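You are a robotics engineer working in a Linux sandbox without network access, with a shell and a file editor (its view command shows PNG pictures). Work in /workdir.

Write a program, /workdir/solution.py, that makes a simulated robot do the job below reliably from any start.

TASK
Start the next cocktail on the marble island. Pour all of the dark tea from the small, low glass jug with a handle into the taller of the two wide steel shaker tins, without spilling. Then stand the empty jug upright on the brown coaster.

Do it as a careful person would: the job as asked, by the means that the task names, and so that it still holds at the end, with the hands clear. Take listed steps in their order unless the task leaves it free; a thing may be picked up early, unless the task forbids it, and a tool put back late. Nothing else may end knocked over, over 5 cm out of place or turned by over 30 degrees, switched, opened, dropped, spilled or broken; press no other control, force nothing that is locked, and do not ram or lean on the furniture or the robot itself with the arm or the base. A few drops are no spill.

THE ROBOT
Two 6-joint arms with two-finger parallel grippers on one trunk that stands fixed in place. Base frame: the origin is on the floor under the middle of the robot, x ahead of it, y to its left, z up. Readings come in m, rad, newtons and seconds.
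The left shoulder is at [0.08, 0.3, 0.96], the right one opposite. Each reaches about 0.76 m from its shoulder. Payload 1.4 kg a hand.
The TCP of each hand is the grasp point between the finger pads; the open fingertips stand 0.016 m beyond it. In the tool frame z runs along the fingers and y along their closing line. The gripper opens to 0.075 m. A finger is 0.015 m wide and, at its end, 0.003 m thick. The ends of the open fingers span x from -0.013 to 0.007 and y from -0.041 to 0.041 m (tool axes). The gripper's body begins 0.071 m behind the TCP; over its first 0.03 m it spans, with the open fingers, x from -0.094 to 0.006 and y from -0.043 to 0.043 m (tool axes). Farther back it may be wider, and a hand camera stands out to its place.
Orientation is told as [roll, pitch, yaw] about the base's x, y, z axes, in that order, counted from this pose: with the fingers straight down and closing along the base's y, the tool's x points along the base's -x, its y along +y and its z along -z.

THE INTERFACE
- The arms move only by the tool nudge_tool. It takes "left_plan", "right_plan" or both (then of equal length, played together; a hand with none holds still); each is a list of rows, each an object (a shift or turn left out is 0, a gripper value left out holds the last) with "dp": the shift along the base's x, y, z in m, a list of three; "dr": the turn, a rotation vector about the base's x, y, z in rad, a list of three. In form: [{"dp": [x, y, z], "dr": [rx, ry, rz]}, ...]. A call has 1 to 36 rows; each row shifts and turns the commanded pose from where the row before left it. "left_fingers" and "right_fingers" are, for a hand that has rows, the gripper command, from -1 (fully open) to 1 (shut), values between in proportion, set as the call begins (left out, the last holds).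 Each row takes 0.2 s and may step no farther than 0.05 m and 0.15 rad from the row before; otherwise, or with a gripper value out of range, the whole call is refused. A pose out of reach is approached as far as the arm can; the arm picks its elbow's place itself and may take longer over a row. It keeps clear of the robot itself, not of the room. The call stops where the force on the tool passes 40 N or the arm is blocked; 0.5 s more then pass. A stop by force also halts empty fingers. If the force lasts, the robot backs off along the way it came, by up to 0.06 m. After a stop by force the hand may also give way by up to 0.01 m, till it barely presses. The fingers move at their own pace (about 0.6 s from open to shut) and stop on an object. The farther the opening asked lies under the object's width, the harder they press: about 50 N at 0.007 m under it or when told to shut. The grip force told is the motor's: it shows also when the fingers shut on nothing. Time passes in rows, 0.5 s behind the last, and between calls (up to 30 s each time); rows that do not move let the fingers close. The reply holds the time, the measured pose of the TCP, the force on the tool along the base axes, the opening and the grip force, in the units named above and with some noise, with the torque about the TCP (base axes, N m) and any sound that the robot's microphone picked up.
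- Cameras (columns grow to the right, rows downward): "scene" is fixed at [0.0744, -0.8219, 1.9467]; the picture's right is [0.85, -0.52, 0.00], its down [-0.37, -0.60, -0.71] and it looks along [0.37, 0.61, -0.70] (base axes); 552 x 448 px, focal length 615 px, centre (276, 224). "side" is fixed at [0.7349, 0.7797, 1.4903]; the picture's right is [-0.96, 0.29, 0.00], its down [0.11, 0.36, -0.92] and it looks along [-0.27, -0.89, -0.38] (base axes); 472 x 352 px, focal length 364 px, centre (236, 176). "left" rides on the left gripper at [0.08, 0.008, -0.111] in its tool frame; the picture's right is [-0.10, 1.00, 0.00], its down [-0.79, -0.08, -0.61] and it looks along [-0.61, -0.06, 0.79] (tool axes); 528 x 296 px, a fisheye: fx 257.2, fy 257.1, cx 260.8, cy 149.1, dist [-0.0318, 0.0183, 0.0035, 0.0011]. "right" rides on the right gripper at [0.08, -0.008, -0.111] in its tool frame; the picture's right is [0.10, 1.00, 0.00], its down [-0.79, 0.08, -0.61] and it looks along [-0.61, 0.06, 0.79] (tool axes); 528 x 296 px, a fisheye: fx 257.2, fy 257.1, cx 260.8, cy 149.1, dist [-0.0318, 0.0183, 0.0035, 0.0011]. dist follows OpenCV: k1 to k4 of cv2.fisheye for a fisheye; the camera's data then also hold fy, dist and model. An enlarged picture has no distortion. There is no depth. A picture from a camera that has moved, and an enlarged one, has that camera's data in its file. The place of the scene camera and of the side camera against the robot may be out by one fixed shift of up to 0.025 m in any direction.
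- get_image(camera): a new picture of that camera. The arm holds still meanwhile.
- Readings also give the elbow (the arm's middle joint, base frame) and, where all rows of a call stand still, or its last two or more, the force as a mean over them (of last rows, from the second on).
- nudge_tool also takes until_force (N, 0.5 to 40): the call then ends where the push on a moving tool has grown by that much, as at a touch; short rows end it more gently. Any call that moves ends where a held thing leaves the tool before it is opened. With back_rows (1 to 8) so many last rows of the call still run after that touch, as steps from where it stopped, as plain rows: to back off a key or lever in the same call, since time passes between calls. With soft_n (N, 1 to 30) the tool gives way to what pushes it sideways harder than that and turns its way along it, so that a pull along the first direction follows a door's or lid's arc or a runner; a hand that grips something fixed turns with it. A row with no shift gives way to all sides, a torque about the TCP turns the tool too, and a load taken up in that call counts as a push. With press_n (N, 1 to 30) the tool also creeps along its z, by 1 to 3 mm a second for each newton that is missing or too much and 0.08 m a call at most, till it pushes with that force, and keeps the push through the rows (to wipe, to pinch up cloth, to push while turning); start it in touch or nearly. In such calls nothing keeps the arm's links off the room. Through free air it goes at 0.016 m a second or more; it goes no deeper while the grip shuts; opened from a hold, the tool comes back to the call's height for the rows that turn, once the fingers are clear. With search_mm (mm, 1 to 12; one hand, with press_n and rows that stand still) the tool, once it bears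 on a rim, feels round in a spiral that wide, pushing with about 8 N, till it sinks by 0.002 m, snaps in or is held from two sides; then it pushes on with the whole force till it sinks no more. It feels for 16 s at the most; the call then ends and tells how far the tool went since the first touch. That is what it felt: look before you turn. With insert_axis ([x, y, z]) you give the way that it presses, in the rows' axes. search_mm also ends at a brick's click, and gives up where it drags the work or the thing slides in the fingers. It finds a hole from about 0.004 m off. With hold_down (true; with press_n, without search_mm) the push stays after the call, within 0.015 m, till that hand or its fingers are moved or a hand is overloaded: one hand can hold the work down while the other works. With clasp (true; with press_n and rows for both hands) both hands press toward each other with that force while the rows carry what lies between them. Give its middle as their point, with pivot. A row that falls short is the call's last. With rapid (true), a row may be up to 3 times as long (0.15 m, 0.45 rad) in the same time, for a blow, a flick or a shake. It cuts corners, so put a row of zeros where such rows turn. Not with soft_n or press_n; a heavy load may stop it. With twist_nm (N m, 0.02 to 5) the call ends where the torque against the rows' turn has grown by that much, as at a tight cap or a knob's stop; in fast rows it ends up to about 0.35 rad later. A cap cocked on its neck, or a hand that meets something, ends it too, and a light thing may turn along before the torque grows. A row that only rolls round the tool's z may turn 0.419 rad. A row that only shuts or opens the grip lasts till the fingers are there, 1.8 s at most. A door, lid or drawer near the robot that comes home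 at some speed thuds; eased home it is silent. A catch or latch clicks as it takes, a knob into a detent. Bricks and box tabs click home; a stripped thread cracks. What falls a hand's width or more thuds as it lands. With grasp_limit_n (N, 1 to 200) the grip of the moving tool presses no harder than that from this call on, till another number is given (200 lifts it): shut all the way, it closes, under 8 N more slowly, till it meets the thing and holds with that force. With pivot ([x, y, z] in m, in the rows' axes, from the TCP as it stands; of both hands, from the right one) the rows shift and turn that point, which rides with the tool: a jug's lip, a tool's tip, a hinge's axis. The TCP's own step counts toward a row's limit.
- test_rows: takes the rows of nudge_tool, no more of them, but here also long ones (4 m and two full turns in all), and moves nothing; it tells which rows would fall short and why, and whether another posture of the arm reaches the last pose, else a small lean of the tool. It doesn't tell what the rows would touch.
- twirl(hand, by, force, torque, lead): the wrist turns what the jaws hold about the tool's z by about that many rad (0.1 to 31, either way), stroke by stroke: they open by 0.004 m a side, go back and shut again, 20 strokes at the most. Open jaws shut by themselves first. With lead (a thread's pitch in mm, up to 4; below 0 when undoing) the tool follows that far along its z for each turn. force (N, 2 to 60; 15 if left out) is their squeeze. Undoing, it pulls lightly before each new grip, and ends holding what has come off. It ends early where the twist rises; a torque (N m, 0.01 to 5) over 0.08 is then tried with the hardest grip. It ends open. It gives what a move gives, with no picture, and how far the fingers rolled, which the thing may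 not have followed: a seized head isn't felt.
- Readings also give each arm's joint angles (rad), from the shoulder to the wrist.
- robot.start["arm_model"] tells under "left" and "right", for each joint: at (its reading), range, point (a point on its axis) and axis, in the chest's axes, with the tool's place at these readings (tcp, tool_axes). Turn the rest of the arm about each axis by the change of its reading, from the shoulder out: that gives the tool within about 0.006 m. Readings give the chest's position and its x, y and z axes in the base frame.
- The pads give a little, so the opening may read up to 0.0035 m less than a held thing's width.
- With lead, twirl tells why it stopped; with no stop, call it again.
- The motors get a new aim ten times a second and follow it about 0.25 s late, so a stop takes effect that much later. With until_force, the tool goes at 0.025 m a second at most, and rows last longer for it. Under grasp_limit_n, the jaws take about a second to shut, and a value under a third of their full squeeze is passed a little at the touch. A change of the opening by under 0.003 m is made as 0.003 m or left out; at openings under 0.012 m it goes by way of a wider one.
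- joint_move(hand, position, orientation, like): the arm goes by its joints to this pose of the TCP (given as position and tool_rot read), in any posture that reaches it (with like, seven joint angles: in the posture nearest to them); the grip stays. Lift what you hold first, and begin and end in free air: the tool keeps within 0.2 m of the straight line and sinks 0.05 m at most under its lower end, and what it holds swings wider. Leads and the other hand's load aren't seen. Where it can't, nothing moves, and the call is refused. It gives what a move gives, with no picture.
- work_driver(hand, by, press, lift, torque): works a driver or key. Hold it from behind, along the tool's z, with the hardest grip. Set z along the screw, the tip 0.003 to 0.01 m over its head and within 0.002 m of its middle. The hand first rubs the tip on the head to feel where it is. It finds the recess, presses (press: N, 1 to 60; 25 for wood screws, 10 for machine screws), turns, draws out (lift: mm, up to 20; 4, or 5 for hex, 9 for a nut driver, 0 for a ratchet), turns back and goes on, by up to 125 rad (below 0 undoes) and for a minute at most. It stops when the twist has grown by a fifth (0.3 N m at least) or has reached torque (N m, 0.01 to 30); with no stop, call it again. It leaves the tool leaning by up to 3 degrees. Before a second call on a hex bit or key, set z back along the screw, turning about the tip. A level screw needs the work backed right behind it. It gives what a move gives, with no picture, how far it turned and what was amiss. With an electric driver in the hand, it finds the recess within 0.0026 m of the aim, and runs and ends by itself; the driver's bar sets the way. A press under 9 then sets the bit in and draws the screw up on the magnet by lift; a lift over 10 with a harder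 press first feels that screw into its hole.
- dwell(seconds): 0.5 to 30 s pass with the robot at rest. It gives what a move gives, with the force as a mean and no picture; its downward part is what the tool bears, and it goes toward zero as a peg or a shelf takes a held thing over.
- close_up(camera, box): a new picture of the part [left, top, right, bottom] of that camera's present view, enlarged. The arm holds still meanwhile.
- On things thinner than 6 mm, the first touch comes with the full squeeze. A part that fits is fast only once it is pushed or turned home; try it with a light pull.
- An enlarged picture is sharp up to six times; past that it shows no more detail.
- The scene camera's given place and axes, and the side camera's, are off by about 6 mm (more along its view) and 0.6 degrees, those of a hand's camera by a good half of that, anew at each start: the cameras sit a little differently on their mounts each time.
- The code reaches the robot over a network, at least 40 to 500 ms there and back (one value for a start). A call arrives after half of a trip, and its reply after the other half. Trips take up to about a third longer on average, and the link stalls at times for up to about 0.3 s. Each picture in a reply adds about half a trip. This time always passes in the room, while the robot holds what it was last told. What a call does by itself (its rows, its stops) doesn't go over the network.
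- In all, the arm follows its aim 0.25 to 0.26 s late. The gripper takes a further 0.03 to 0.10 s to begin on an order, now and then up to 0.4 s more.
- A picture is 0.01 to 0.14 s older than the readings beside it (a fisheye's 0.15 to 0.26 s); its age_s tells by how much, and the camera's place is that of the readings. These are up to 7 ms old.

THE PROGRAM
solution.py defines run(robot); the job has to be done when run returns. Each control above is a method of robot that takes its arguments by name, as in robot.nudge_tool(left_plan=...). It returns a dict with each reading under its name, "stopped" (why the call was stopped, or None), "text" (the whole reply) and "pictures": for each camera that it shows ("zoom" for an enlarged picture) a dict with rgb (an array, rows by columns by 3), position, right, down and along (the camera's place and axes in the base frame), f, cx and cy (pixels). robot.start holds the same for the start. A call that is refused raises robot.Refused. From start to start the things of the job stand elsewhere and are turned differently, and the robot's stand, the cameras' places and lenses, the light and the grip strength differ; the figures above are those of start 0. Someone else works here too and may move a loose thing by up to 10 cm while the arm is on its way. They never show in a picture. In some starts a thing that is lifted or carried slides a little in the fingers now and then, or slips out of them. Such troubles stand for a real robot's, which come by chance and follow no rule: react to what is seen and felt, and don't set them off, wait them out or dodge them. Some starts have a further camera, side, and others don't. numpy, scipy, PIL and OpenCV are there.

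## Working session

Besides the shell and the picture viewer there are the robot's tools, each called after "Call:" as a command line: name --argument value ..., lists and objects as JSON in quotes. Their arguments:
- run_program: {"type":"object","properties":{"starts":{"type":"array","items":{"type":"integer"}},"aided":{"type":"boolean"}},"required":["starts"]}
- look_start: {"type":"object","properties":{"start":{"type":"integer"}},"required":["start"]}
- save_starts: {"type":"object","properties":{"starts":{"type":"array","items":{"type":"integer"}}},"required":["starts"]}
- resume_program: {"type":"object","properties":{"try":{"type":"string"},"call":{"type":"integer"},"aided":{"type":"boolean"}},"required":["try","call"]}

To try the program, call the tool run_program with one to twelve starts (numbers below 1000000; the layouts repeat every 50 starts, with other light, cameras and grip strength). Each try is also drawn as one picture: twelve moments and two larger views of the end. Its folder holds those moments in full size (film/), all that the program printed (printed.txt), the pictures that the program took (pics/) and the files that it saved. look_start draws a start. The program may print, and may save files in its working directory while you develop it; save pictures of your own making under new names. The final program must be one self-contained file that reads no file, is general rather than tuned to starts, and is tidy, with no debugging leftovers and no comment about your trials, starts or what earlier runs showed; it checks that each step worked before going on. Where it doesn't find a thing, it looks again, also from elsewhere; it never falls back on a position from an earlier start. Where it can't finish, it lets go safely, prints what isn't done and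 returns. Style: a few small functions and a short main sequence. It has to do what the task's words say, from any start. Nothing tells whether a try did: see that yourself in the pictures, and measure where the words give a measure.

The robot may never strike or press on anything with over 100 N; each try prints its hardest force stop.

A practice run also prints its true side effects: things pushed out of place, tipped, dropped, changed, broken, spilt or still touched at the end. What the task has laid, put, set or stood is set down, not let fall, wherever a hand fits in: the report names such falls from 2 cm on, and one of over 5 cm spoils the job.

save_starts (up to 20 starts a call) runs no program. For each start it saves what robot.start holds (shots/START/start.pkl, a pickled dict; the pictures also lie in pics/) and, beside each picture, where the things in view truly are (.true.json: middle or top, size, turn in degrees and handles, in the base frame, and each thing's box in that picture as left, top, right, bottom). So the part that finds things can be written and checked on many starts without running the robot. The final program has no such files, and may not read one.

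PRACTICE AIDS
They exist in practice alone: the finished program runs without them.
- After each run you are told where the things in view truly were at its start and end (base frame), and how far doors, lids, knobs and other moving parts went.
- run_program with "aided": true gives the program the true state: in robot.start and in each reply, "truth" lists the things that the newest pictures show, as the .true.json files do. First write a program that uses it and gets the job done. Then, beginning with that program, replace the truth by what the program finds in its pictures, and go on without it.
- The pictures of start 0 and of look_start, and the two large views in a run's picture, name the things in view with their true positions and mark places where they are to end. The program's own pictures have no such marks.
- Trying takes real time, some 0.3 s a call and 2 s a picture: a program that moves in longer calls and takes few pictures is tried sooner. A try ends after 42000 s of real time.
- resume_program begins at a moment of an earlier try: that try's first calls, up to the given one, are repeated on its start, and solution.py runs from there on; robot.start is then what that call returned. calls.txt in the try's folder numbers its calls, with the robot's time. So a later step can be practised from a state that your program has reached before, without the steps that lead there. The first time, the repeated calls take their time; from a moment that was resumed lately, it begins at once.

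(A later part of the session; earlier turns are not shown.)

```bash
cd /workdir && cat src/b_fit.py src/c_find.py
```

```text
# ---------------------------------------------------------------- fitting outlines to pictures

def project(picture, points):
    """Columns and rows at which points appear."""
    relative = (points - picture["position"]) @ np.array([picture["right"], picture["down"], picture["along"]]).T
    x, y, z = np.moveaxis(relative, -1, 0)
    if "dist" in picture:
        radius = np.hypot(x, y) + 1e-9
        angle = np.arctan2(radius, z)
        scale = angle * np.polyval([*picture["dist"][::-1], 1], angle ** 2) / radius
    else:
        scale = 1 / np.maximum(z, 1e-3)
    return (picture["cx"] - 0.5 + picture["f"] * x * scale,
            picture["cy"] - 0.5 + picture.get("fy", picture["f"]) * y * scale)


def pixels_per_metre(picture, point):
    return picture["f"] / np.linalg.norm(point - picture["position"])


def sample(image, columns, rows):
    return cv2.remap(image, columns.astype(np.float32), rows.astype(np.float32), cv2.INTER_LINEAR)


def blurred(image, sigma):
    return cv2.GaussianBlur(image, (0, 0), sigma)


def edge_field(rgb):
    """Direction of sharp edges and thin lines as a doubled-angle vector, however faint, and their strength."""
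    image = blurred(rgb.astype(np.float32), 0.6)
    image -= blurred(image, 1.7)
    dx, dy = cv2.Sobel(image, -1, 1, 0, scale=1 / 8), cv2.Sobel(image, -1, 0, 1, scale=1 / 8)
    xx, yy, xy = (dx * dx).sum(-1), (dy * dy).sum(-1), (dx * dy).sum(-1)
    energy = xx + yy
    grain = np.median(energy[::3, ::3]) + 0.1
    weight = 1 / (energy + 0.6 * blurred(energy, 2.0) + 1.5 * grain)
    strength = -1.5 / (1 + np.sqrt(energy / grain) / 5)
    return np.dstack([(yy - xx) * weight, -2 * xy * weight, strength - strength.mean()])


def curve(points):
    """Points along a line, each with the line's direction."""
    direction = np.gradient(points, axis=0)
    return np.hstack([points, direction / np.linalg.norm(direction, axis=1, keepdims=True)])


def ring(radii, heights, angles):
    return curve(np.reshape(radii, (-1, 1)) * level(angles) + np.outer(heights, UP))


def flanks(radii, heights, eye, grow):
    """The two silhouette lines of a turned body with this profile."""
    z = np.linspace(heights[0], heights[-1], 24)
    radius = np.interp(z, heights, radii) + grow
    opening = np.arccos(np.clip((radius + np.gradient(radius, z) * (eye[2] - z)) / np.hypot(*eye[:2]), -1, 1))
    return np.vstack([ring(radius, z, angle_of(eye) + side * opening) for side in (1, -1)])


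def glass_outline(eye, grow):
    """The jug's rim, flanks and rounded foot as seen from the eye, swollen by grow."""
    above = np.copysign(1, eye[2])
    front = np.linspace(-1.5, 1.5, 48) + np.arccos(above)
    under = np.arctan2(above * (np.cos(front) * np.hypot(*eye[:2]) - 0.04), abs(eye[2]))
    corner = max(0.003 + grow, 0.0)
    return np.vstack([ring(0.0455 + grow, 0.0655, np.linspace(0, 2 * np.pi, 72)),
                      ring(0.0374 + corner * np.cos(under), 0.003 - corner * np.sin(under), angle_of(eye) + front),
                      flanks((0.0406, 0.0412, 0.042, 0.0432, 0.0453), (0.005, 0.016, 0.04, 0.052, 0.061), eye, grow)])


def handle_outline(eye, grow):
    """The two sides of the handle's loop, and the spout."""
    sweep = np.linspace(-1.75, 1.9, 30)
    loop = curve(np.outer(np.cos(sweep), (-0.0182, 0, 0)) + np.outer(np.sin(sweep), (-0.0033, 0, 0.0204))
                 + (-0.0502, 0, 0.0344))
    across = np.cross(loop[:, 3:], eye - loop[:, :3])
    across = np.pad((0.0035 + grow) * across / np.linalg.norm(across, axis=1, keepdims=True), ((0, 0), (0, 3)))
    angles = np.linspace(-0.3, 0.3, 21)
    return np.vstack([loop + across, loop - across, ring(0.0546 + grow - 0.024 * abs(angles), 0.0653, angles)])


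def tin_outline(eye, grow):
    angles = np.linspace(0, 2 * np.pi, 96)
    return np.vstack([ring(0.046 + grow, TIN_HEIGHT + 0.5 * grow * np.cos(angles), angle_of(-eye) + angles),
                      flanks((0.0384, 0.0435, 0.045, 0.0462), (0.06, 0.12, 0.14, 0.17), eye, grow)])


def coaster_outline(eye, grow):
    front = angle_of(eye) + np.linspace(-1.5, 1.5, 36)
    return np.vstack([ring(COASTER_RADIUS + grow, -0.7 * grow, front),
                      ring(COASTER_RADIUS + grow, COASTER_HEIGHT + 0.7 * grow, front + np.pi)])


def lines_of(outlines, picture, pose, gap):
    """Points, directions and weights of a thing's outlines: edges belong on them, and not a gap outside."""
    eye = (picture["position"] - place_of(pose)) @ pose[:3, :3]
    return np.vstack([np.pad(outline(eye, grow), ((0, 0), (0, 1)), constant_values=weight)
                      for outline in outlines for grow, weight in ((-gap, 0.3), (0.0, 1.0), (gap, -0.9))])


def agreement(picture, field, lines, poses):
    """How well the lines at each pose lie on the picture's edges: about 0 by chance."""
    u, v = project(picture, apply(poses, lines[:, :3]))
    ends = project(picture, apply(poses[0], np.stack([lines[:, :3], lines[:, :3] + 0.001 * lines[:, 3:6]])))
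    du, dv = np.diff(ends, axis=1)[:, 0]
    length = np.hypot(du, dv) + 1e-6
    wanted = np.stack([(du * du - dv * dv) / length, 2 * du * dv / length, length], 1)[:, :field.shape[2]] * lines[:, 6:]
    return sample(field, u, v).reshape(len(poses), -1) @ wanted.ravel() / (length.max() * (lines[:, 6] == 1).sum())


def fit(picture, outlines, guess, spread, pivot):
    """The pose near the guess whose outlines fit the picture best, and their agreement.

    spread gives the expected errors along and about the thing's own axes, turns about the pivot.
    """
    def poses_at(offsets):
        steps = offsets * spread
        return guess @ frame(pivot + steps[:, :3], steps[:, 3:]) @ frame(np.negative(pivot))

    random = np.random.default_rng(0)
    directions = picture["edges"][..., :2].copy()
    scale = pixels_per_metre(picture, place_of(guess) + pivot[2] * UP)
    offsets = np.vstack([np.zeros(6), random.normal(size=(8000, 6))])
    for sigma in np.geomspace(np.clip(0.15 * max(spread[:3]) * scale, 1.5, 6.0), 1.0, 6):
        field = blurred(directions, sigma)
        lines = lines_of(outlines, picture, poses_at(offsets[:1])[0], max(0.002, 1.5 * sigma / scale))
        for _ in range(4):
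            score = agreement(picture, field, lines, poses_at(offsets))
            order = np.argsort(0.004 * (offsets ** 2).sum(1) / sigma - score)[:80]
            best, quality = offsets[order], score[order[0]]
            parents, a, b = best[random.integers(len(best), size=(3, 600))]
            children = parents + random.uniform(0, 0.8, (600, 1)) * (a - b) + 0.01 * sigma * random.normal(size=(600, 6))
            offsets = np.vstack([best, children])
    return poses_at(best[:1])[0], quality


def turned_to_fit(picture, jug):
    """The jug turned about its axis to where handle and spout show."""
    field = blurred(picture["edges"], 1.6)
    body = lines_of([glass_outline], picture, jug, 0.003)
    width = round(0.0018 * pixels_per_metre(picture, place_of(jug)))
    for u, v in zip(*project(picture, apply(jug, body[body[:, 6] > 0, :3]))):
        cv2.circle(field, (round(u), round(v)), width, (0, 0, 0), -1)
    poses = jug @ upright((0, 0, 0), np.radians(np.arange(0, 360, 3.0)))
    votes = [agreement(picture, field, lines_of([handle_outline], picture, pose, 0.003), pose[None])[0] for pose in poses]
    return poses[np.argmax(votes)]


def shows_tea(picture, jug):
    """Whether the bottom of the jug is clearly bluer than the rest of the picture."""
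    rgb = picture["rgb"].astype(np.float32) + 8
    tint = np.log(rgb[..., 2] / rgb[..., 1])
    points = 0.03 * level(np.radians(np.r_[-130:-59:5, 60:131:5])) + 0.008 * UP
    return np.median(sample(tint, *project(picture, apply(jug[None], points)))) > np.median(tint) + 0.1


# ---------------------------------------------------------------- finding the things

class Kind(NamedTuple):
    """What a thing looks like."""
    name: str
    outline: Callable
    middle: float       # height of the point that cameras aim at
    disc: tuple         # radius and height of its telling colour from above, and how much the disc's edge tells
    colour: Callable    # that colour's strength, from log red, green and blue against the marble
    sure: float         # agreement from which a fit counts in a search
    likely: float       # and where the thing is known to be


JUG = Kind("jug", glass_outline, 0.033, (0.039, 0.03, 1), lambda r, g, b: 2.5 * (b - r), 0.1, 0.095)
TIN = Kind("tall tin", tin_outline, TIN_HEIGHT, (TIN_RIM, TIN_HEIGHT, 3), lambda r, g, b: 0.4 * g - b - 0.15, 0.23, 0.11)
COASTER = Kind("coaster", coaster_outline, COASTER_HEIGHT, (COASTER_RADIUS, COASTER_HEIGHT, 3),
               lambda r, g, b: 2 * (r - b) - 0.3, 0.17, 0.15)

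# Expected errors of a guess: along and about the thing's axes, in m and rad.
WIDE = np.array([0.05, 0.05, 0.02, 0.02, 0.02, 0.05])
FIXED = np.array([0.02, 0.02, 0.02, 0.005, 0.005, 0.05])
FAR = np.array([0.025, 0.025, 0.025, 0.04, 0.04, 0.05])
NEAR = np.array([0.013, 0.013, 0.013, 0.04, 0.04, 0.05])
FINE = np.array([0.005, 0.005, 0.005, 0.03, 0.03, 0.05])
HELD = np.array([0.004, 0.003, 0.008, 0.03, 0.12, 0.04])


def likely_places(picture, kind):
    """Where on the counter the picture shows a disc of the thing's colour and size, best first."""
    step, (radius, height, edge_weight) = 0.002, kind.disc
    x, y = np.meshgrid(np.arange(0.33, 0.93, step), np.arange(-0.55, 0.55, step), indexing="ij")
    grid = np.dstack([x, y, np.full_like(x, COUNTER_Z)])
    view = sample(picture["rgb"].astype(np.float32), *project(picture, grid + height * UP))
    light = view.sum(-1)
    marble = np.median(view[light >= 0.6 * np.percentile(light, 90)], 0)
    cue = np.clip(kind.colour(*np.moveaxis(np.log((view + 8) / (marble + 8)), -1, 0)), 0, 1) * (light > 0)
    dv, du = np.mgrid[-34:35, -34:35]
    out, doubled = np.hypot(du, dv) * step / radius, 2 * np.arctan2(dv, du)
    disc, rim, around = (zone / zone.sum() for zone in (out < 0.9, abs(out - 1) < 0.03, (out > 1.1) & (out < 1.35)))
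    edges = blurred(edge_field(view), 1.0)
    roundness = -cv2.filter2D(edges[..., 0], -1, np.cos(doubled) * rim) - cv2.filter2D(edges[..., 1], -1, np.sin(doubled) * rim)
    colour = cv2.filter2D(cue, -1, disc)
    score = colour - 0.3 * cv2.filter2D(cue, -1, around) + edge_weight * roundness
    score -= 1.5 * np.maximum(np.hypot(x - 0.5, y) - 0.25, 0)
    peaks = (score == cv2.dilate(score, np.ones((31, 31)))) & (colour > 0.3) & (x > 0.4) & (x < 0.82) & (abs(y) < 0.47)
    return [upright(place) for place in grid[peaks][np.argsort(-score[peaks])[:4]]]


def on_counter(pose, camera, is_fixed):
    """The pose put on the counter by what the camera knows least: a fixed one the range, a hand's its pitch."""
    ray, drop = place_of(pose) - camera["position"], camera["position"][2] - COUNTER_Z
    scale = drop / -ray[2] if is_fixed else np.sqrt(max(ray @ ray - drop ** 2, 0) / (ray[:2] @ ray[:2]))
    return upright([*(camera["position"] + scale * ray)[:2], COUNTER_Z], yaw_of(pose))


class Sight:
    """Where the things stand. The fixed cameras set the frame; a hand's camera fits that hand into it."""

    def __init__(self, robot, hands):
        self.robot, self.hands = robot, {hand.name: hand for hand in hands}
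        self.fixed = [camera for camera in ("scene", "side") if camera in robot.start["pictures"]]
        self.at = {}
        self.picture = None     # the newest enlarged picture

    def posts(self, *kinds):
        sizes = {TIN: (TIN_RIM, TIN_HEIGHT), JUG: (JUG_RIM, JUG_HEIGHT)}
        return [(*self.at[kind][:2, 3], sizes[kind][0], self.at[kind][2, 3] + sizes[kind][1])
                for kind in kinds if kind in self.at]

    def placed(self, camera, picture):
        """The picture with a hand camera's place corrected as the hand's is."""
        offset = self.hands[camera].offset if camera in self.hands else 0
        return {**picture, "position": np.add(picture["position"], offset)}

    def enlarge(self, camera, pose, height, radius):
        """Take an enlarged picture of a ball this high over the pose; False if that is out of view."""
        view = self.robot.start["pictures"][camera]
        if camera in self.hands:
            pose = self.hands[camera].first_pose @ np.linalg.inv(self.hands[camera].pose) @ pose
        point = apply(pose, height * UP)[0]
        centre, size = np.array(project(view, point)), np.array(view["rgb"].shape[1::-1])
        if (centre < 0).any() or (centre > size).any():
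            return False
        half = radius * pixels_per_metre(view, point)
        box = [int(edge) for edge in (*np.clip(centre - half, 0, size - 20), *np.clip(centre + half, 20, size))]
        self.picture = self.placed(camera, self.robot.close_up(camera=camera, box=box)["pictures"]["zoom"])
        self.picture["edges"] = edge_field(self.picture["rgb"])
        return True

    def measure(self, camera, kind, guess, spread, searching=False):
        """The thing's pose near the guess as this camera sees it, and the fit's agreement: 0 if it isn't there."""
        if not self.enlarge(camera, guess, kind.middle, 0.06 + 2 * spread[0]):
            return guess, 0.0
        if camera in self.fixed and kind is not TIN and TIN in self.at:
            mouth = place_of(self.at[TIN]) + ring(1.05 * TIN_RIM, TIN_HEIGHT, np.linspace(0, 6, 24))[:, :3]
            cv2.fillConvexPoly(self.picture["edges"], np.stack(project(self.picture, mouth), 1).astype(np.int32), (0, 0, 0))
        middle = kind.middle * UP
        pose, quality = fit(self.picture, [kind.outline], guess, spread, middle)
        if kind is JUG:
            turned = turned_to_fit(self.picture, pose) if searching else pose @ frame(rotvec=wrap(yaw_of(guess) - yaw_of(pose)) * UP)
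            pose, quality = fit(self.picture, [glass_outline, handle_outline], turned, np.minimum(spread, FINE), middle)
        is_near = apart(stood_up(pose, middle), guess) < 2.4 * spread[0] or searching and quality > 1.5 * kind.sure
        return pose, quality if is_near and quality > kind.likely else 0.0

    def guesses(self, picture, kind, spread):
        """Where to look for the thing: by its colour, and at and around its last place if it has one."""
        places = likely_places(picture, kind)
        if kind not in self.at:
            return [(place, spread) for place in places]
        last = self.at[kind]
        return [(last, spread), *((place, spread) for place in places if 0.02 < apart(place, last) < 0.15), (last, WIDE)]

    def search(self, kind, cameras):
        """Find the thing with one of these cameras; whether that worked."""
        for camera in cameras:
            is_fixed = camera in self.fixed
            picture = self.placed(camera, self.robot.get_image(camera=camera)["pictures"][camera])
            best, found = kind.sure, None
            for guess, spread in self.guesses(picture, kind, FIXED if is_fixed else FAR):
                if best > 1.3 * kind.sure or spread is WIDE and (found is not None or kind is not JUG):
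                    break
                pose, quality = self.measure(camera, kind, guess, spread, searching=True)
                if kind in self.at:
                    quality *= 1.25 if apart(pose, self.at[kind]) < 0.012 else 1.0
                if quality > best and abs(pose[2, 3] - COUNTER_Z) < 0.05:
                    best, found = quality, pose
            if found is not None:
                self.at[kind] = on_counter(found, picture, True) if is_fixed else stood_up(found, kind.middle * UP)
                return True
        return False

    def align(self, hand):
        """Correct the hand's place roughly, by a thing that it sees from afar and a fixed camera sees too."""
        for kind in (JUG, COASTER):
            if self.search(kind, self.fixed):
                pose, quality = self.measure(hand.name, kind, self.at[kind], FAR)
                if quality:
                    seen = 0.6 * place_of(pose) + 0.4 * place_of(on_counter(pose, self.picture, False))
                    return hand.relocate(place_of(self.at[kind]) - seen)

    def track(self, hand, kind, spread, point):
        """Whether the hand sees the thing about where it is known to be; if so, that point of it corrects the hand's place."""
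        hand.wait()
        pose, quality = self.measure(hand.name, kind, self.at[kind], spread)
        if quality:
            hand.relocate(place_of(self.at[kind]) - place_of(stood_up(pose, point)))
            self.at[kind] = upright(place_of(self.at[kind]), yaw_of(pose))
        return quality > 0

    def confirm(self, hand, kind, point):
        """Track the thing, looking for it anew if it is not in its place. Reflections can pass for the tin, so it always is."""
        if kind is TIN:
            self.search(TIN, self.fixed)
        return (self.track(hand, kind, NEAR, point)
                or self.search(kind, self.fixed + [hand.name]) and self.track(hand, kind, FAR, point))

    def check_grip(self, hand):
        """Measure how the jug now lies in the fingers of the resting hand, and return its pose."""
        jug, pinch = hand.pose @ np.linalg.inv(hand.grip), place_of(hand.grip)
        if self.enlarge(hand.name, jug, JUG.middle, 0.08):
            (kept, kept_quality), (swung, swung_quality) = (
                fit(self.picture, [glass_outline, handle_outline], jug @ frame(pinch, (0, swing, 0)) @ frame(-pinch), HELD, pinch)
                for swing in (0.0, 0.35))
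            if max(kept_quality, swung_quality) > JUG.likely:
                jug = swung if swung_quality > kept_quality + 0.005 else kept
                hand.grip = np.linalg.inv(jug) @ hand.pose
        return jug
```

```bash
cd /workdir && cat src/d_hand.py src/e_job.py
```

```text
# ---------------------------------------------------------------- moving

def rows_of(poses):
    return [{"dp": dp.tolist(), "dr": dr.tolist()} for dp, dr in zip(*step_between(poses[:-1], poses[1:]))]


class Hand:
    """One arm: its last readings, and smooth moves through waypoints."""

    def __init__(self, robot, name):
        self.robot, self.name = robot, name
        self.offset = np.zeros(3)   # added to the readings, as the hand's camera has shown them to be out
        self.grip = None            # the hand's pose in the frame of the jug that it holds
        self.partner = None         # the other hand, while it holds the jug too and follows this one
        self.read(robot.start)
        self.first_pose = self.aim = self.pose

    @property
    def shoulder(self):
        return SHOULDERS[self.name] + self.offset

    @property
    def rest(self):
        return tool(self.shoulder + (0.19, 0, 0.06), 0.0, np.radians(25))

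    @property
    def lookout(self):
        inward = -np.sign(self.shoulder[1]) * np.radians(25)
        return tool(self.shoulder + 0.37 * level(inward) + 0.155 * UP, inward, np.radians(40))

    def relocate(self, by):
        self.offset, self.pose, self.aim = self.offset + by, shifted(self.pose, by), shifted(self.aim, by)

    def read(self, reply):
        turn = Rotation.from_euler("xyz", reply[f"{self.name}_tool_rot"]).as_rotvec()
        self.pose = frame(reply[f"{self.name}_position"] + self.offset, turn) @ tool((0, 0, 0), 0.0, 0.0)
        self.gap, self.squeeze = reply[f"{self.name}_finger_gap"], reply[f"{self.name}_finger_force"]
        if self.grip is not None and self.gap < 0.002:
            self.grip, self.aim = None, self.pose
            raise Trouble("the jug slipped out of the fingers")

    def wait(self, seconds=0.5):
        self.read(self.robot.dwell(seconds=seconds))

    def send(self, rows, **options):
        reply = self.robot.nudge_tool(**{f"{self.name}_plan": rows}, **options)
        if self.partner:
            self.partner.read(reply)
        self.read(reply)
        if reply["stopped"] or "out of reach" in reply["text"]:
            self.aim = self.pose
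            return False
        return True

    def move(self, *waypoints, speed=0.15, turn_speed=0.6, correct=1.0):
        """Ease through the waypoints; correct is how much of the arm's present lag is made up."""
        waypoints = np.array([along([self.aim, self.pose], np.array([correct]))[0], *waypoints])
        shift, turn = (np.linalg.norm(step, axis=1) for step in step_between(waypoints[:-1], waypoints[1:]))
        clock = np.cumsum([0, *np.maximum(shift / speed, turn / turn_speed) + 1e-6])
        pieces = int(np.ceil(clock[-1] / 5.8))
        count = int(np.ceil(1.1 * clock[-1] / pieces / 0.2)) + 2
        pace = np.minimum(np.minimum(np.arange(count), np.arange(count)[::-1]) + 1, 3.0)
        part = np.cumsum([0, *pace]) / pace.sum()
        for piece in range(pieces):
            poses = along(waypoints, np.interp((piece + part) / pieces * clock[-1], clock, np.arange(len(clock))))
            self.aim = poses[-1]
            follow = {}
            if self.partner:
                follow[f"{self.partner.name}_plan"] = rows_of(poses @ np.linalg.inv(self.pose) @ self.partner.pose)
            if not self.send(rows_of(poses), **follow):
                return False
        return True

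    def miss(self, goal):
        return np.linalg.norm(place_of(goal) - place_of(self.pose))

    def settle(self, goal, tolerance=0.003):
        """Move to the goal, and again while the soft joints leave the hand beside it."""
        self.move(goal, speed=0.05)
        for _ in range(2):
            if self.miss(goal) > tolerance:
                self.move(goal, speed=0.05, correct=0.7)

    def open_to(self, gap, force=200):
        self.send([{}] * 5, grasp_limit_n=force, **{f"{self.name}_fingers": 1 - 2 * gap / 0.075})

    def shut(self):
        """Let the fingers find the thing slowly, then take it anew with full force; whether they hold it."""
        self.open_to(0, force=5)
        for _ in range(3):
            self.open_to(0.015)
            self.open_to(0)
            if self.squeeze > 42:
                break
        return self.gap > 0.002 and self.squeeze > 25

    def travel(self, goal, posts):
        """Go to the goal by the one of a few routes that keeps best clear of the posts."""
        routes = [[goal]] + [[drawn_in(self, self.pose, first), drawn_in(self, goal, last), goal]
                             for first, last in product((0, 0.05, 0.1, 0.17), repeat=2)]
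        least, tightness = np.array([path_risk(self, [self.pose, *route], posts) for route in routes]).T
        best = np.argmin(tightness)
        if least[best] < -CLEARANCE:
            raise Trouble(f"the {self.name} arm has no clear way")
        self.move(*routes[best], speed=0.15 if self.grip is None else 0.09)
        if self.miss(goal) > 0.04:
            raise Trouble(f"the {self.name} arm did not get where it was sent")

    def sink(self, depth):
        """Aim lower by this much; returns how far the hand really went."""
        height = self.pose[2, 3]
        self.move(shifted(self.aim, -depth * UP), speed=0.03, correct=0)
        return height - self.pose[2, 3]

    def touch_down(self):
        """Lower the held jug till the hand no longer follows, let it swing level, and ease the push."""
        self.sink(0.015)
        if not any(self.sink(0.009) < 0.003 for _ in range(9)):
            raise Trouble("the jug met nothing to stand on")
        if droop(self.grip) > 0.008:
            self.open_to(0, force=3)
            self.sink(droop(self.grip) - 0.005)
        self.move(self.pose, correct=0.4)


# ---------------------------------------------------------------- the job

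MOUTH = TIN_HEIGHT * UP
REBOUND = 0.008     # how far the soft arm stretches out as it is relieved of the jug


class Job:
    """The steps of the job; each checks its work and raises Trouble if it has to be tried again."""

    def __init__(self, robot):
        self.hands = self.left, self.right = Hand(robot, "left"), Hand(robot, "right")
        self.sight = Sight(robot, self.hands)
        self.origin = None      # where the jug was last picked up

    def withdraw(self):
        for hand in self.hands:
            if hand.miss(hand.rest) > 0.04:
                hand.travel(hand.rest, self.sight.posts(TIN))

    def survey(self):
        """Find the things with the fixed cameras, or else with the hands', and align the hands."""
        sight = self.sight
        self.withdraw()
        missing = [kind for kind in (TIN, JUG, COASTER) if not sight.search(kind, sight.fixed)]
        for hand in self.hands:
            if missing or not hand.offset.any():
                hand.open_to(OPENING)
                hand.move(hand.lookout)
                hand.wait()
                if not hand.offset.any():
                    sight.align(hand)
                missing = [kind for kind in missing if not sight.search(kind, [hand.name])]
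                self.withdraw()
        for kind in missing:
            if kind not in sight.at:
                raise Trouble(f"the {kind.name} was not found")

    def approach(self, hand, kind, viewpoint, point):
        """Bring the hand to its viewpoint of the thing, following the thing if it has been moved."""
        sight = self.sight
        for _ in range(4):
            hand.travel(viewpoint(sight.at[kind]), sight.posts(TIN, *[JUG] * (hand.grip is None)))
            if sight.confirm(hand, kind, point) and hand.miss(viewpoint(sight.at[kind])) < 0.04:
                return
        if hand.grip is None:
            hand.relocate(-hand.offset)
        raise Trouble(f"the {hand.name} hand lost sight of the {kind.name}")

    def grasp(self, hand, grip):
        """Close in on the jug by sight and shut the fingers on it."""
        sight = self.sight
        self.approach(hand, JUG, lambda jug: way_in(hand, jug, grip)[0], place_of(grip))
        sight.search(TIN, sight.fixed)
        if hold_margin(hand, sight.at[JUG], grip, sight.posts(TIN)) < -0.005:
            raise Trouble("the jug stands badly for this grip")
        hand.settle(way_in(hand, sight.at[JUG], grip)[1], 0.006)
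        if not sight.track(hand, JUG, 1.5 * FINE, place_of(grip)):
            raise Trouble("the jug is no longer in front of the fingers")
        self.origin = sight.at[JUG]
        hand.settle(self.origin @ grip)
        if hand.miss(self.origin @ grip) > 0.012:
            raise Trouble("the fingers did not get to the jug")
        if not hand.shut():
            raise Trouble("the fingers got no firm hold")

    def slide(self, hand, grip, place):
        """Grip the jug and slide it on the counter, so that it stays level."""
        self.grasp(hand, grip)
        pinch = np.linalg.inv(self.origin) @ shifted(hand.pose, -0.006 * UP)
        hand.move(*along([self.origin, place], np.linspace(0, 1, 12)) @ pinch, speed=0.04, turn_speed=0.3, correct=0)
        self.sight.at[JUG] = stood_up(hand.pose @ np.linalg.inv(pinch), place_of(pinch))
        self.release(hand)

    def pick_up(self, hand):
        """Grip the jug's handle and lift it a little."""
        self.grasp(hand, HANDLE_GRIP)
        hand.grip = np.linalg.inv(self.origin) @ hand.pose
        hand.move(drawn_in(hand, hand.pose, 0.03, 0.06), speed=0.05)
        hand.wait()
        self.sight.check_grip(hand)
        if has_slid(hand.grip):
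            self.release(hand)
            raise Trouble("the jug slid in the fingers as it was lifted")

    def carry_over(self, hand, place):
        hand.travel(overhead(hand, place) @ hand.grip, self.sight.posts(TIN))

    def put(self, hand, place):
        """Set the held jug down there and draw the open hand away."""
        if hand.pose[2, 3] > COUNTER_Z + TIN_HEIGHT:
            self.carry_over(hand, place)
        goal = drawn_in(hand, place @ levelled(hand.grip), REBOUND, droop(hand.grip))
        hand.travel(drawn_in(hand, goal, 0.018, 0.035), self.sight.posts(TIN))
        hand.settle(shifted(goal, 0.015 * UP), 0.004)
        self.release(hand)

    def release(self, hand):
        if hand.grip is not None:
            hand.touch_down()
            self.sight.at[JUG] = stood_up(hand.pose @ np.linalg.inv(levelled(hand.grip)), place_of(hand.grip))
        hand.grip = None
        hand.open_to(0, force=3)
        hand.open_to(OPENING)
        hand.move(drawn_back(hand.pose, 0.015, 0.04), drawn_back(hand.pose, 0.08, 0.055), speed=0.06)

    def next_move(self, jug, needs, holder=None):
        jugs = free_poses(jug, self.sight.at[TIN], self.sight.at[COASTER])
        return plan_move(jugs, self.hands, needs, self.sight.posts(TIN), holder)

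    def bring_within_reach(self, needs):
        """Turn and shift the jug on the counter till each of these hands can take one of its grips."""
        for _ in range(6):
            self.survey()
            move = self.next_move(self.sight.at[JUG], needs)
            if move is None:
                return
            self.slide(*move)
        raise Trouble("the jug's handle could not be brought within reach")

    def lift(self, hand, helper):
        """Raise the full jug with both hands, for one grip alone may slip; then the helper lets go."""
        sight = self.sight
        self.bring_within_reach({hand: [HANDLE_GRIP], helper: HELPER_GRIPS})
        pinch = max(HELPER_GRIPS, key=lambda grip: hold_margin(helper, sight.at[JUG], grip, sight.posts(TIN)))
        self.grasp(helper, pinch)
        self.grasp(hand, HANDLE_GRIP)
        hand.grip, hand.partner, way_back = np.linalg.inv(self.origin) @ hand.pose, helper, [hand.pose]
        try:
            for goal in plan_lift(hand, helper, pinch, self.origin, sight.at[TIN], sight.posts(TIN)) @ hand.grip:
                hand.settle(goal, 0.015)
                way_back.insert(0, hand.pose)
                if hand.miss(goal) > 0.04:
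                    raise Trouble("the hands could not raise the jug")
            sight.check_grip(hand)
            if has_slid(hand.grip):
                raise Trouble("the jug slid in the fingers as it was lifted")
        except Trouble:
            hand.grip = None
            hand.move(*way_back, speed=0.05)
            hand.sink(0.02)
            raise
        finally:
            hand.partner = None
        helper.open_to(0, force=3)
        helper.open_to(0.022)
        helper.settle(shifted(helper.pose, 0.05 * UP), 0.012)
        helper.move(drawn_in(helper, helper.pose, 0.1), helper.rest)

    def tip(self, hand):
        """Tip the jug over the tin in stages, with a look at both before each, and bring it upright again."""
        sight, tin = self.sight, self.sight.at[TIN]
        jugs, spare = plan_pour(hand, tin, sight.posts(TIN))
        if spare < -0.012:
            raise Trouble("the tin is out of reach for pouring")
        hand.move(*jugs[:3] @ hand.grip, speed=0.06, turn_speed=0.3)
        sight.search(TIN, sight.fixed)
        if apart(sight.at[TIN], tin) < 0.03:
            sight.at[TIN] = tin
            if sight.track(hand, TIN, 1.5 * FINE, MOUTH):
                for stage in (jugs[2:4], jugs[4:8], jugs[8:10], jugs[10:]):
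                    sight.check_grip(hand)
                    hand.move(*stage @ hand.grip, speed=0.04, turn_speed=0.22, correct=0.7)
                    sight.track(hand, TIN, 1.5 * FINE, MOUTH)
                hand.wait(2)
                hand.move(*jugs[11:1:-1] @ hand.grip, turn_speed=0.5, correct=0)
        hand.move(jugs[0] @ hand.grip, turn_speed=0.5)

    def pour(self):
        """Empty the jug into the tall tin."""
        hand, sight = self.right, self.sight
        self.lift(hand, self.left)
        for _ in range(4):
            self.approach(hand, TIN, lambda tin: beside(hand, tin) @ hand.grip, MOUTH)
            sight.check_grip(hand)
            if has_slid(hand.grip):
                raise Trouble("the jug has slid in the fingers")
            self.tip(hand)
            hand.travel(beside(hand, sight.at[TIN]) @ hand.grip, sight.posts(TIN))
            hand.wait()
            jug = sight.check_grip(hand)
            if not shows_tea(sight.picture, jug):
                return
        raise Trouble("there is still tea in the jug")

    def landing(self, hand):
        """The jug's pose on the coaster for this hand."""
        place, spare = plan_landing(hand, self.sight.at[COASTER], self.sight.posts(TIN))
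        if spare < -0.004:
            raise Trouble(f"the {hand.name} hand does not reach the coaster")
        return place

    def land(self):
        """Stand the jug on the coaster, by way of the left hand if the right one does not reach it well."""
        hand, sight = self.right, self.sight
        if hand.grip is not None:
            sight.search(COASTER, sight.fixed)
            if plan_landing(hand, sight.at[COASTER], sight.posts(TIN))[1] < 0.012:
                self.put(hand, self.next_move(self.origin, {self.left: [HANDLE_GRIP]}, holder=hand)[2])
        if hand.grip is not None:
            self.carry_over(hand, sight.at[COASTER])
        else:
            hand = self.left
            self.survey()
            if apart(sight.at[JUG], sight.at[COASTER]) < 0.018:
                return
            self.bring_within_reach({hand: [HANDLE_GRIP]})
            self.pick_up(hand)
        self.approach(hand, COASTER, lambda _: drawn_back(self.landing(hand) @ levelled(hand.grip), 0.07, 0.055 + droop(hand.grip)),
                      COASTER_HEIGHT * UP)
        sight.check_grip(hand)
        self.put(hand, self.landing(hand))
        hand.wait()
        (jug, jug_seen), (coaster, coaster_seen) = (sight.measure(hand.name, kind, sight.at[kind], NEAR) for kind in (JUG, COASTER))
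        if not jug_seen or apart(jug, coaster if coaster_seen else sight.at[COASTER]) > 0.022:
            raise Trouble("the jug is not seen on the middle of the coaster")
        self.withdraw()

    def let_go(self):
        """Set down what is held, and draw the hands clear."""
        for hand in self.hands:
            with suppress(Trouble):
                if hand.grip is not None:
                    self.put(hand, self.origin)
            if hand.grip is not None or (hand.pose[2, 3] < COUNTER_Z + 0.14 and hand.pose[0, 3] > 0.42):
                self.release(hand)
        self.withdraw()


def run(robot):
    job = Job(robot)
    steps = {"pouring the tea into the tall tin": job.pour, "standing the jug on the coaster": job.land}
    for _ in range(10):
        try:
            for name, step in list(steps.items()):
                step()
                del steps[name]
            return
        except (Trouble, robot.Refused) as trouble:
            print(f"Trouble while {name}: {trouble}.")
            with suppress(Trouble, robot.Refused):
                job.let_go()
    print("Not done:", " and ".join(steps))
```

```bash
cd /workdir && cat harness.py && cat brief.py && cat ed.py && cat tplan.py && ls runs | tail -30
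```

```text
# ================= dev harness (not part of the final program)
import re, pickle, traceback, time
_run = run
def run(robot):
    TR={}; TEXT=[]; LOG=[]; ST={'t':0,'call':0,'job':None,'prev':{}}
    def say(*a): TEXT.append(f"{ST['call']:3d} {ST['t']:5.0f} "+' '.join(map(str,a)))
    def mm(v): return (np.asarray(v)*1000).round().astype(int).tolist()
    NAMES={'jug':'small glass jug','tall tin':'large shaker tin','coaster':'coaster'}
    def note(r):
        for t in r.get('truth') or []:
            n=t['name']
            if n in NAMES.values() and n in TR and np.linalg.norm(np.subtract(TR[n]['centre'],t['centre']))>0.012 and n!='small glass jug':
                say('MOVED',n,TR[n]['centre'],'->',t['centre'],TR[n]['yaw'],t['yaw']); print('moved:',n)
            if n=='small glass jug': ST['touched']=ST['job'] is not None and any(h.grip is not None for h in ST['job'].hands)
            TR[n]=t
        ST['t']=r.get('time_s',ST['t'])
    def tpose(kind):
        t=TR.get(NAMES[kind.name])
        if t is None: return None
        y=np.radians(t['yaw']); c=np.array(t['centre'])
        return upright(c-0.0333*UP+0.01*level(y),y) if kind is JUG else upright([*c[:2],COUNTER_Z])
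    class R:
        Refused=robot.Refused; start=robot.start
        def __getattr__(s,n):
            def f(**k):
                ST['call']+=1; r=getattr(robot,n)(**k); note(r)
                if n=='nudge_tool':
                    hs=[h for h in (ST['job'].hands if ST['job'] else []) if h.name+'_plan' in k and not (h.grip is None and any(o.grip is not None for o in ST['job'].hands))]
                    for h in hs:
                        if h.grip is None: ST['path']=0
                        else:
                            rows=k[h.name+'_plan']; m=re.search(r'in row (\d+)',r['stopped'] or '')
                            ST['path']=ST.get('path',0)+sum(np.linalg.norm(w.get('dp',0)) for w in rows[:int(m[1]) if m else None])
                            if h.partner: say('  two',mm(ST['path']),'gaps',mm(r['right_finger_gap']),mm(r['left_finger_gap']),round(r['right_finger_force']),round(r['left_finger_force']))
                            if m or r[h.name+'_finger_gap']<0.002: say('  PATH',mm(ST['path']),'z',mm(r[h.name+'_position'][2]-0.944))
                    if any(v==1 for a,v in k.items() if a.endswith('fingers')): ST['touched']=True
                    if r['stopped'] or 'out of reach' in r['text']: h=[a[:-5] for a in k if a.endswith('_plan')][0]; say('  STOP',h,(r['stopped'] or '')[:60],[l.split('(',1)[1][:90] for l in r['text'].split('\n') if 'reach' in l][:1],np.round(r[h+'_joint angles'],2).tolist())
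                return r
            return f
    note(robot.start); G=globals(); _fit=G['fit']; LAST={}
    def fit2(picture,outlines,guess,spread,pivot):
        pose,q=_fit(picture,outlines,guess,spread,pivot)
        if not(spread is HELD and LAST and q<LAST['q']+0.005): LAST.update(pose=pose,q=q,picture=picture)
        return pose,q
    G['fit']=fit2
    def keep(**k):
        p={a:b for a,b in LAST['picture'].items() if a not in('edges','rgb')}; p['jpg']=cv2.imencode('.png',LAST['picture']['rgb'])[1]
        LOG.append(dict(k,z=p,fit=LAST['pose'],q=LAST['q'],truth={n:TR.get(n) for n in NAMES.values()},call=ST['call']))
    def wrap_method(cls,name,before=None,after=None):
        f=getattr(cls,name)
        def g(s,*a,**k):
            c=before(s,*a,**k) if before else None
            r=f(s,*a,**k)
            if after: after(s,c,r,*a,**k)
            return r
        setattr(cls,name,g)
    def m_after(s,c,r,camera,kind,guess,spread,searching=False):
        r=r[0] if r[1] else None
        if not LAST: say('  measure',camera,kind.name,'out of view'); return
        P=LAST['pose']; T=tpose(kind); pt=kind.middle*UP; keep(camera=camera,kind=kind.name,guess=guess,spread=spread,ok=r is not None)
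        say(f"  #{len(LOG)-1} {camera} {kind.name} s{spread[0]*1000:.0f} q{LAST['q']:.2f}",'' if r is not None else 'REJECT','-guess',mm((apply(P,pt)-apply(guess,pt))[0]),'-true',T is not None and mm((apply(P,pt)-apply(T,pt))[0]),f"yaw{np.degrees(wrap(yaw_of(P)-yaw_of(T))):.0f} tilt{np.degrees(np.arccos(P[2,2])):.0f}" if kind is JUG and T is not None else '')
    wrap_method(Sight,'measure',lambda *a,**k:LAST.clear(),m_after)
    def g_after(s,old,r,hand):
        if not LAST: return
        keep(camera=hand.name,kind='held',guess=hand.pose@np.linalg.inv(old),spread=HELD,ok=True); g=hand.grip; t=TR.get('small glass jug',{})
        rgb=s.picture['rgb'].astype(np.float32)+8; tint=np.log(rgb[...,2]/rgb[...,1]); pts=0.03*level(np.radians(np.r_[-130:-59:5,60:131:5]))+0.008*UP
        tea=np.median(sample(tint,*project(s.picture,apply(r[None],pts))))-np.median(tint)
        say(f"  #{len(LOG)-1} grip q{LAST['q']:.2f}",mm(place_of(g)-place_of(HANDLE_GRIP)),'rot',np.degrees(step_between(HANDLE_GRIP,g)[1]).round().tolist(),'gap',hand.gap,'true tilt',t.get('tilt'),'z',t.get('foot_top_z',[0])[0],'p',mm(ST.get('path',0)),f'tea {tea:.2f}')
    wrap_method(Sight,'check_grip',lambda s,h:(LAST.clear(),h.grip)[1],g_after)
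    for n in('survey','pour','land','let_go'): wrap_method(Job,n,lambda s,*a,n=n:(ST.update(job=s),say(n,*[getattr(x,'name',x) for x in a])))
    def twist(s,h):
        return ''
    wrap_method(Job,'grasp',lambda s,h,g:say('take',h.name,'H' if g is HANDLE_GRIP else 'W%.0f'%np.degrees(angle_of(place_of(g))),mm(hold_margin(h,s.sight.at[JUG],g,s.sight.posts(TIN))),'off',mm(h.offset)),lambda s,c,r,h,g:say('  miss',mm(place_of(np.linalg.inv(s.origin)@h.pose)-place_of(g)),mm(h.gap),round(h.squeeze),twist(s,h)))
    def sl_after(s,c,r,h,g,p):
        R().get_image(camera='scene'); j=TR['small glass jug']; say('  slid',c,'->',j.get('yaw'),'wanted',round(np.degrees(yaw_of(p))))
    wrap_method(Job,'slide',lambda s,h,g,p:TR.get('small glass jug',{}).get('yaw'),sl_after)
    wrap_method(Job,'put',lambda s,h,p:say('put',h.name,mm(place_of(p)),round(np.degrees(yaw_of(p)))),lambda s,c,r,h,p:say('  put off by',mm(place_of(s.sight.at[JUG])-place_of(p))))
    def mv_after(s,c,r,*w,**k):
        if ST.get('td') is not None: ST['td'].append(mm(s.pose[2,3]-c[2,3]))
        if k.get('speed') in (0.04,0.06) and 'turn_speed' in k and s.grip is not None: ST['lag']=mm(place_of(s.pose)-place_of(w[-1])); ST['stage']=apply(w[-1]@np.linalg.inv(s.grip),np.array([-0.01,0,0.0335]))[0]-place_of(ST['job'].sight.at[TIN])-TIN_HEIGHT*UP
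    def tr_after(s,c,r,hand,kind,spread,point):
        if ST.get('stage') is not None and 'truth' in robot.start:
            j=TR['small glass jug']; say('   stage',j['tilt'],mm(np.subtract(j['centre'],TR['large shaker tin']['centre'])-0.0875*UP-ST.pop('stage')),'lag',ST['lag'])
    wrap_method(Sight,'track',None,tr_after)
    wrap_method(Hand,'move',lambda s,*a,**k:s.pose,mv_after)
    wrap_method(Hand,'touch_down',lambda s:ST.update(td=[]),lambda s,c,r:(say('  down',ST['td']),ST.update(td=None)))
    def lf_after(s,c,r,h,hp):
        R().get_image(camera=h.name); j=TR['small glass jug']; say('  lifted',j['centre'],j['tilt'])
    wrap_method(Job,'lift',None,lf_after)
    _print=print
    def print2(*a): say('PRINT',*a); _print(*a)
    G['print']=print2
    try: _run(R())
    except Exception: say(traceback.format_exc()); _print(traceback.format_exc()[-600:])
    finally:
        j,c=tpose(JUG),tpose(COASTER)
        if j is not None: say('final',mm(place_of(j)-place_of(c)))
        pickle.dump(LOG,open('log.pkl','wb')); open('text.txt','w').write('\n'.join(TEXT)+'\n')
import sys,re,glob
for f in sorted(glob.glob(f'runs/{sys.argv[1]}/text.txt')):
    print('==',f.split('/')[1]); o=[]
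    for l in open(f):
        t=l[10:].strip(); m=re.match(r'#(\d+) (\w+) (.*?) s(\d+) q([\d.]+) (REJECT)? ?-guess (\[.*?\]) -true (\[.*?\]|False) ?(yaw(-?\d+))?',t)
        if m:
            i,cam,kind,s,q,rej,g,tr,_,yaw=m.groups(); g=eval(g); q=float(q); lim={'jug':.13,'tall tin':.23,'coaster':.2}[kind]
            far=max(map(abs,g))>(7 if s=='8' else 20 if s=='13' else 40) or (tr!='False' and max(map(abs,eval(tr)))>35)
            if rej or q<lim or far or (yaw and abs(int(yaw))>4): o.append(f"#{i} {cam} {kind} s{s} q{q} {rej or ''} g{g} t{tr} y{yaw}")
        elif 'grip' in t and t.startswith('#'):
            m=re.match(r'#(\d+) grip q([\d.]+) (\[.*?\]) rot (\[.*?\]).*tea (.*)',t); p,r=eval(m[3]),eval(m[4])
            o.append(f"g{int(r[1])}" +(f"(#{m[1]} q{m[2]} {p} {r})" if float(m[2])<.12 or max(map(abs,p))>7 or max(abs(r[0]),abs(r[2]))>3 else '')+f"t{m[5][:-1] if 0 else m[5]}".replace('0.','.'))
        elif t.startswith('jug-tin'):
            a,b=[eval(x) for x in re.findall(r'\[.*?\]',t)]; o.append('err'+str([x-y for x,y in zip(a,b)]))
        elif t.startswith('stage'): o.append(re.sub(r'stage (\d+) (\[.*?\]).*',r's\1\2',t))
        elif t.startswith(('survey','poured True','pour','put r','put l')) and not t.startswith('poured False'): continue
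        else: o.append(re.sub(r' gap.*','',t)[:110] if not l.startswith(('Trace','  File')) else l)
    print(' | '.join(o).replace(', ',','))
def sub(f,a,b):
    f='src/'+f if not f.startswith(('src/','harn','t')) else f
    s=open(f).read(); assert s.count(a)==1,(f,a,s.count(a)); open(f,'w').write(s.replace(a,b))
def between(f,a,b,new):
    f='src/'+f if not f.startswith(('src/','harn','t')) else f
    s=open(f).read(); assert s.count(a)==1,(f,a,s.count(a)); i=s.index(a); j=s.index(b,i+1); open(f,'w').write(s[:i]+new+s[j:])
exec(open('src/a_geom.py').read())
import json,glob,time,sys
class H:
    def __init__(s,name,off=0): s.name=name; s.shoulder=SHOULDERS[name]+off; s.grip=None
def alltruth(i):
    T={}
    for f in glob.glob(f'shots/{i}/pics/*.true.json'):
        for t in json.load(open(f))['things']: T[t['name']]=t
    return T
def truth(i):
    T=alltruth(i)
    P=lambda n:np.array([*T[n]['centre'][:2],0.915]); y=np.radians(T['small glass jug']['yaw'])
    return upright(P('small glass jug')+0.01*level(y),y),upright(P('large shaker tin')),upright(P('coaster')),upright(P('vodka bottle'))
mm=lambda v:(1000*np.asarray(v)).round().astype(int).tolist()
if __name__=='__main__':
  worst=float(sys.argv[1])
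  for i in range(40):
    jug,tin,co,bo=truth(i); posts=[(*place_of(tin)[:2],TIN_RIM,1.09)]
    L,R=H('left',worst*np.array([-0.008,0.012,-0.03])),H('right',worst*np.array([-0.008,-0.012,-0.03]))
    o=f'{i:2d} y{np.degrees(yaw_of(jug)):4.0f}'
    for k in range(6):
        mv=plan_move(free_poses(jug,tin,co),[L,R],{R:[HANDLE_GRIP],L:HELPER_GRIPS},posts)
        if mv is None: break
        h,g,goal=mv; o+=f" {h.name[0]}{'H' if g is HANDLE_GRIP else 'W'}{mm(hold_margin(h,jug,g,posts))}>{mm(hold_margin(h,goal,g,posts))}"; jug=goal
    pinch=max(HELPER_GRIPS,key=lambda g:hold_margin(L,jug,g,posts)); R.grip=HANDLE_GRIP; t0=time.time()
    top,ho=plan_lift(R,L,pinch,jug,tin,posts); P=along([jug,top],np.linspace(0,1,11))
    print(f"{o:38s} y{np.degrees(yaw_of(jug)):3.0f} {mm(hold_margin(R,jug,HANDLE_GRIP,posts))} {mm(hold_margin(L,jug,pinch,posts))} top {mm(place_of(top)[:2])} gap {mm(gap_to(posts,apply(P,JUG_POINTS)).min())} L{mm(margin(L,shifted(top@pinch,0.05*UP),posts))} two {mm(np.linalg.norm(place_of(top)-place_of(jug))+apart(top,ho))} left {mm(apart(ho,beside(R,tin)))}".replace(', ',','))
print(time.time()-t0)
021_start5
021_start7
022_start7
023_start7
024_start7
025_start7
026_start7
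027_start7
028_start0
029_start7
030_start7
031_start7
032_start1
032_start10
032_start11
032_start12
032_start4
032_start6
032_start8
032_start9
033_start0
033_start4
033_start7
034_start0
034_start11
034_start38
034_start4
034_start7
035_start3
035_start31
```

```bash
cd /workdir && cat t27.py && cat show.py && cat exp4.py
```

```text
import pickle,glob,sys,numpy as np
exec(open('src/a_geom.py').read())
for f in sorted(glob.glob(f'runs/{sys.argv[1]}/log.pkl')):
    L=pickle.load(open(f,'rb')); last=None
    for k,e in enumerate(L):
        if e['kind']!='jug' or e['camera'] not in('left','right'): continue
        t=e['truth']['small glass jug']; y=np.radians(t['yaw']); c=np.array(t['centre'])+0.01*level(y)
        if e['camera']=='left' and e['spread'][0]<0.01: last=(k,y,c,t['tilt'])
        elif e['camera']=='right' and last and k==last[0]+1:
            d=(c-last[2])@upright((0,0,0),last[1])[:3,:3]
            print(f.split('/')[1],k,'yaw',round(np.degrees(last[1])),'turn',round(np.degrees(y-last[1])),'shift',(1000*d).round(),'tilt',t['tilt'])
exec(open('dv.py').read())
T=[]
for a in sys.argv[1:]:
    run,ids=a.split(':'); L=entries(run)
    for i in ids.split(','):
        e=L[int(i)]; T.append(tile(e['z'],OUTL[e['kind']],e['fit'],f"{run[4:]} #{i} {e['camera']} q{e['q']:.2f}",340))
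mont(T,min(4,len(T)),'v/m.png')

# ---- experiment: wall pinch placements
def run(robot):
    TR={}
    class R:
        Refused=robot.Refused; start=robot.start
        def __getattr__(s,n):
            def f(**k):
                r=getattr(robot,n)(**k)
                for t in r.get('truth') or []: TR[t['name']]=t
                return r
            return f
    mm=lambda v:(1000*np.asarray(v)).round().astype(int).tolist()
    rb=R(); job=Job(rb); sight=job.sight; right,left=job.right,job.left
    def true():
        sight.enlarge('left',sight.at[JUG],0.03,0.03); t=TR['small glass jug']; y=np.radians(t['yaw']); return upright(np.array(t['centre'])+0.01*level(y),y),t['tilt']
    job.survey(); _open=Hand.open_to
    for off,z,rad,op in [(-6,59,43,34),(0,59,43,34),(4,59,43,34),(0,59,43,22),(4,59,43,22),(-6,59,43,22),(8,59,43,26),(4,56,43,26),(2,62,43,26),(3,59,46,26)]:
        g=upright((0,0,0),np.radians(55))@frame((rad/1000,-off/1000,z/1000),(0,0.12,0))@tool((0,0,0),-np.pi/2,np.radians(60))
        try:
            left.open_to(op/1000); sight.search(JUG,sight.fixed); a,_=true()
            job.grasp(left,g); b,t=true(); fr=upright((0,0,0),yaw_of(job.origin)+np.radians(55))[:3,:3]
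            miss=(place_of(left.pose)-place_of(job.origin@g))@fr; gap=left.gap
            left.open_to(0,force=3); left.open_to(0.022); left.settle(shifted(left.pose,0.045*UP),0.012); c,_=true()
            print((off,z,rad,op),'turn',round(np.degrees(wrap(yaw_of(b)-yaw_of(a)))),'shift r,back',mm((place_of(b)-place_of(a))@fr)[:2],'tilt',t,'miss',mm(miss),'gap',mm(gap),'release',round(np.degrees(wrap(yaw_of(c)-yaw_of(b)))),mm(apart(b,c)))
        except Trouble as e: print((off,z,rad,op),e); job.release(left)
```

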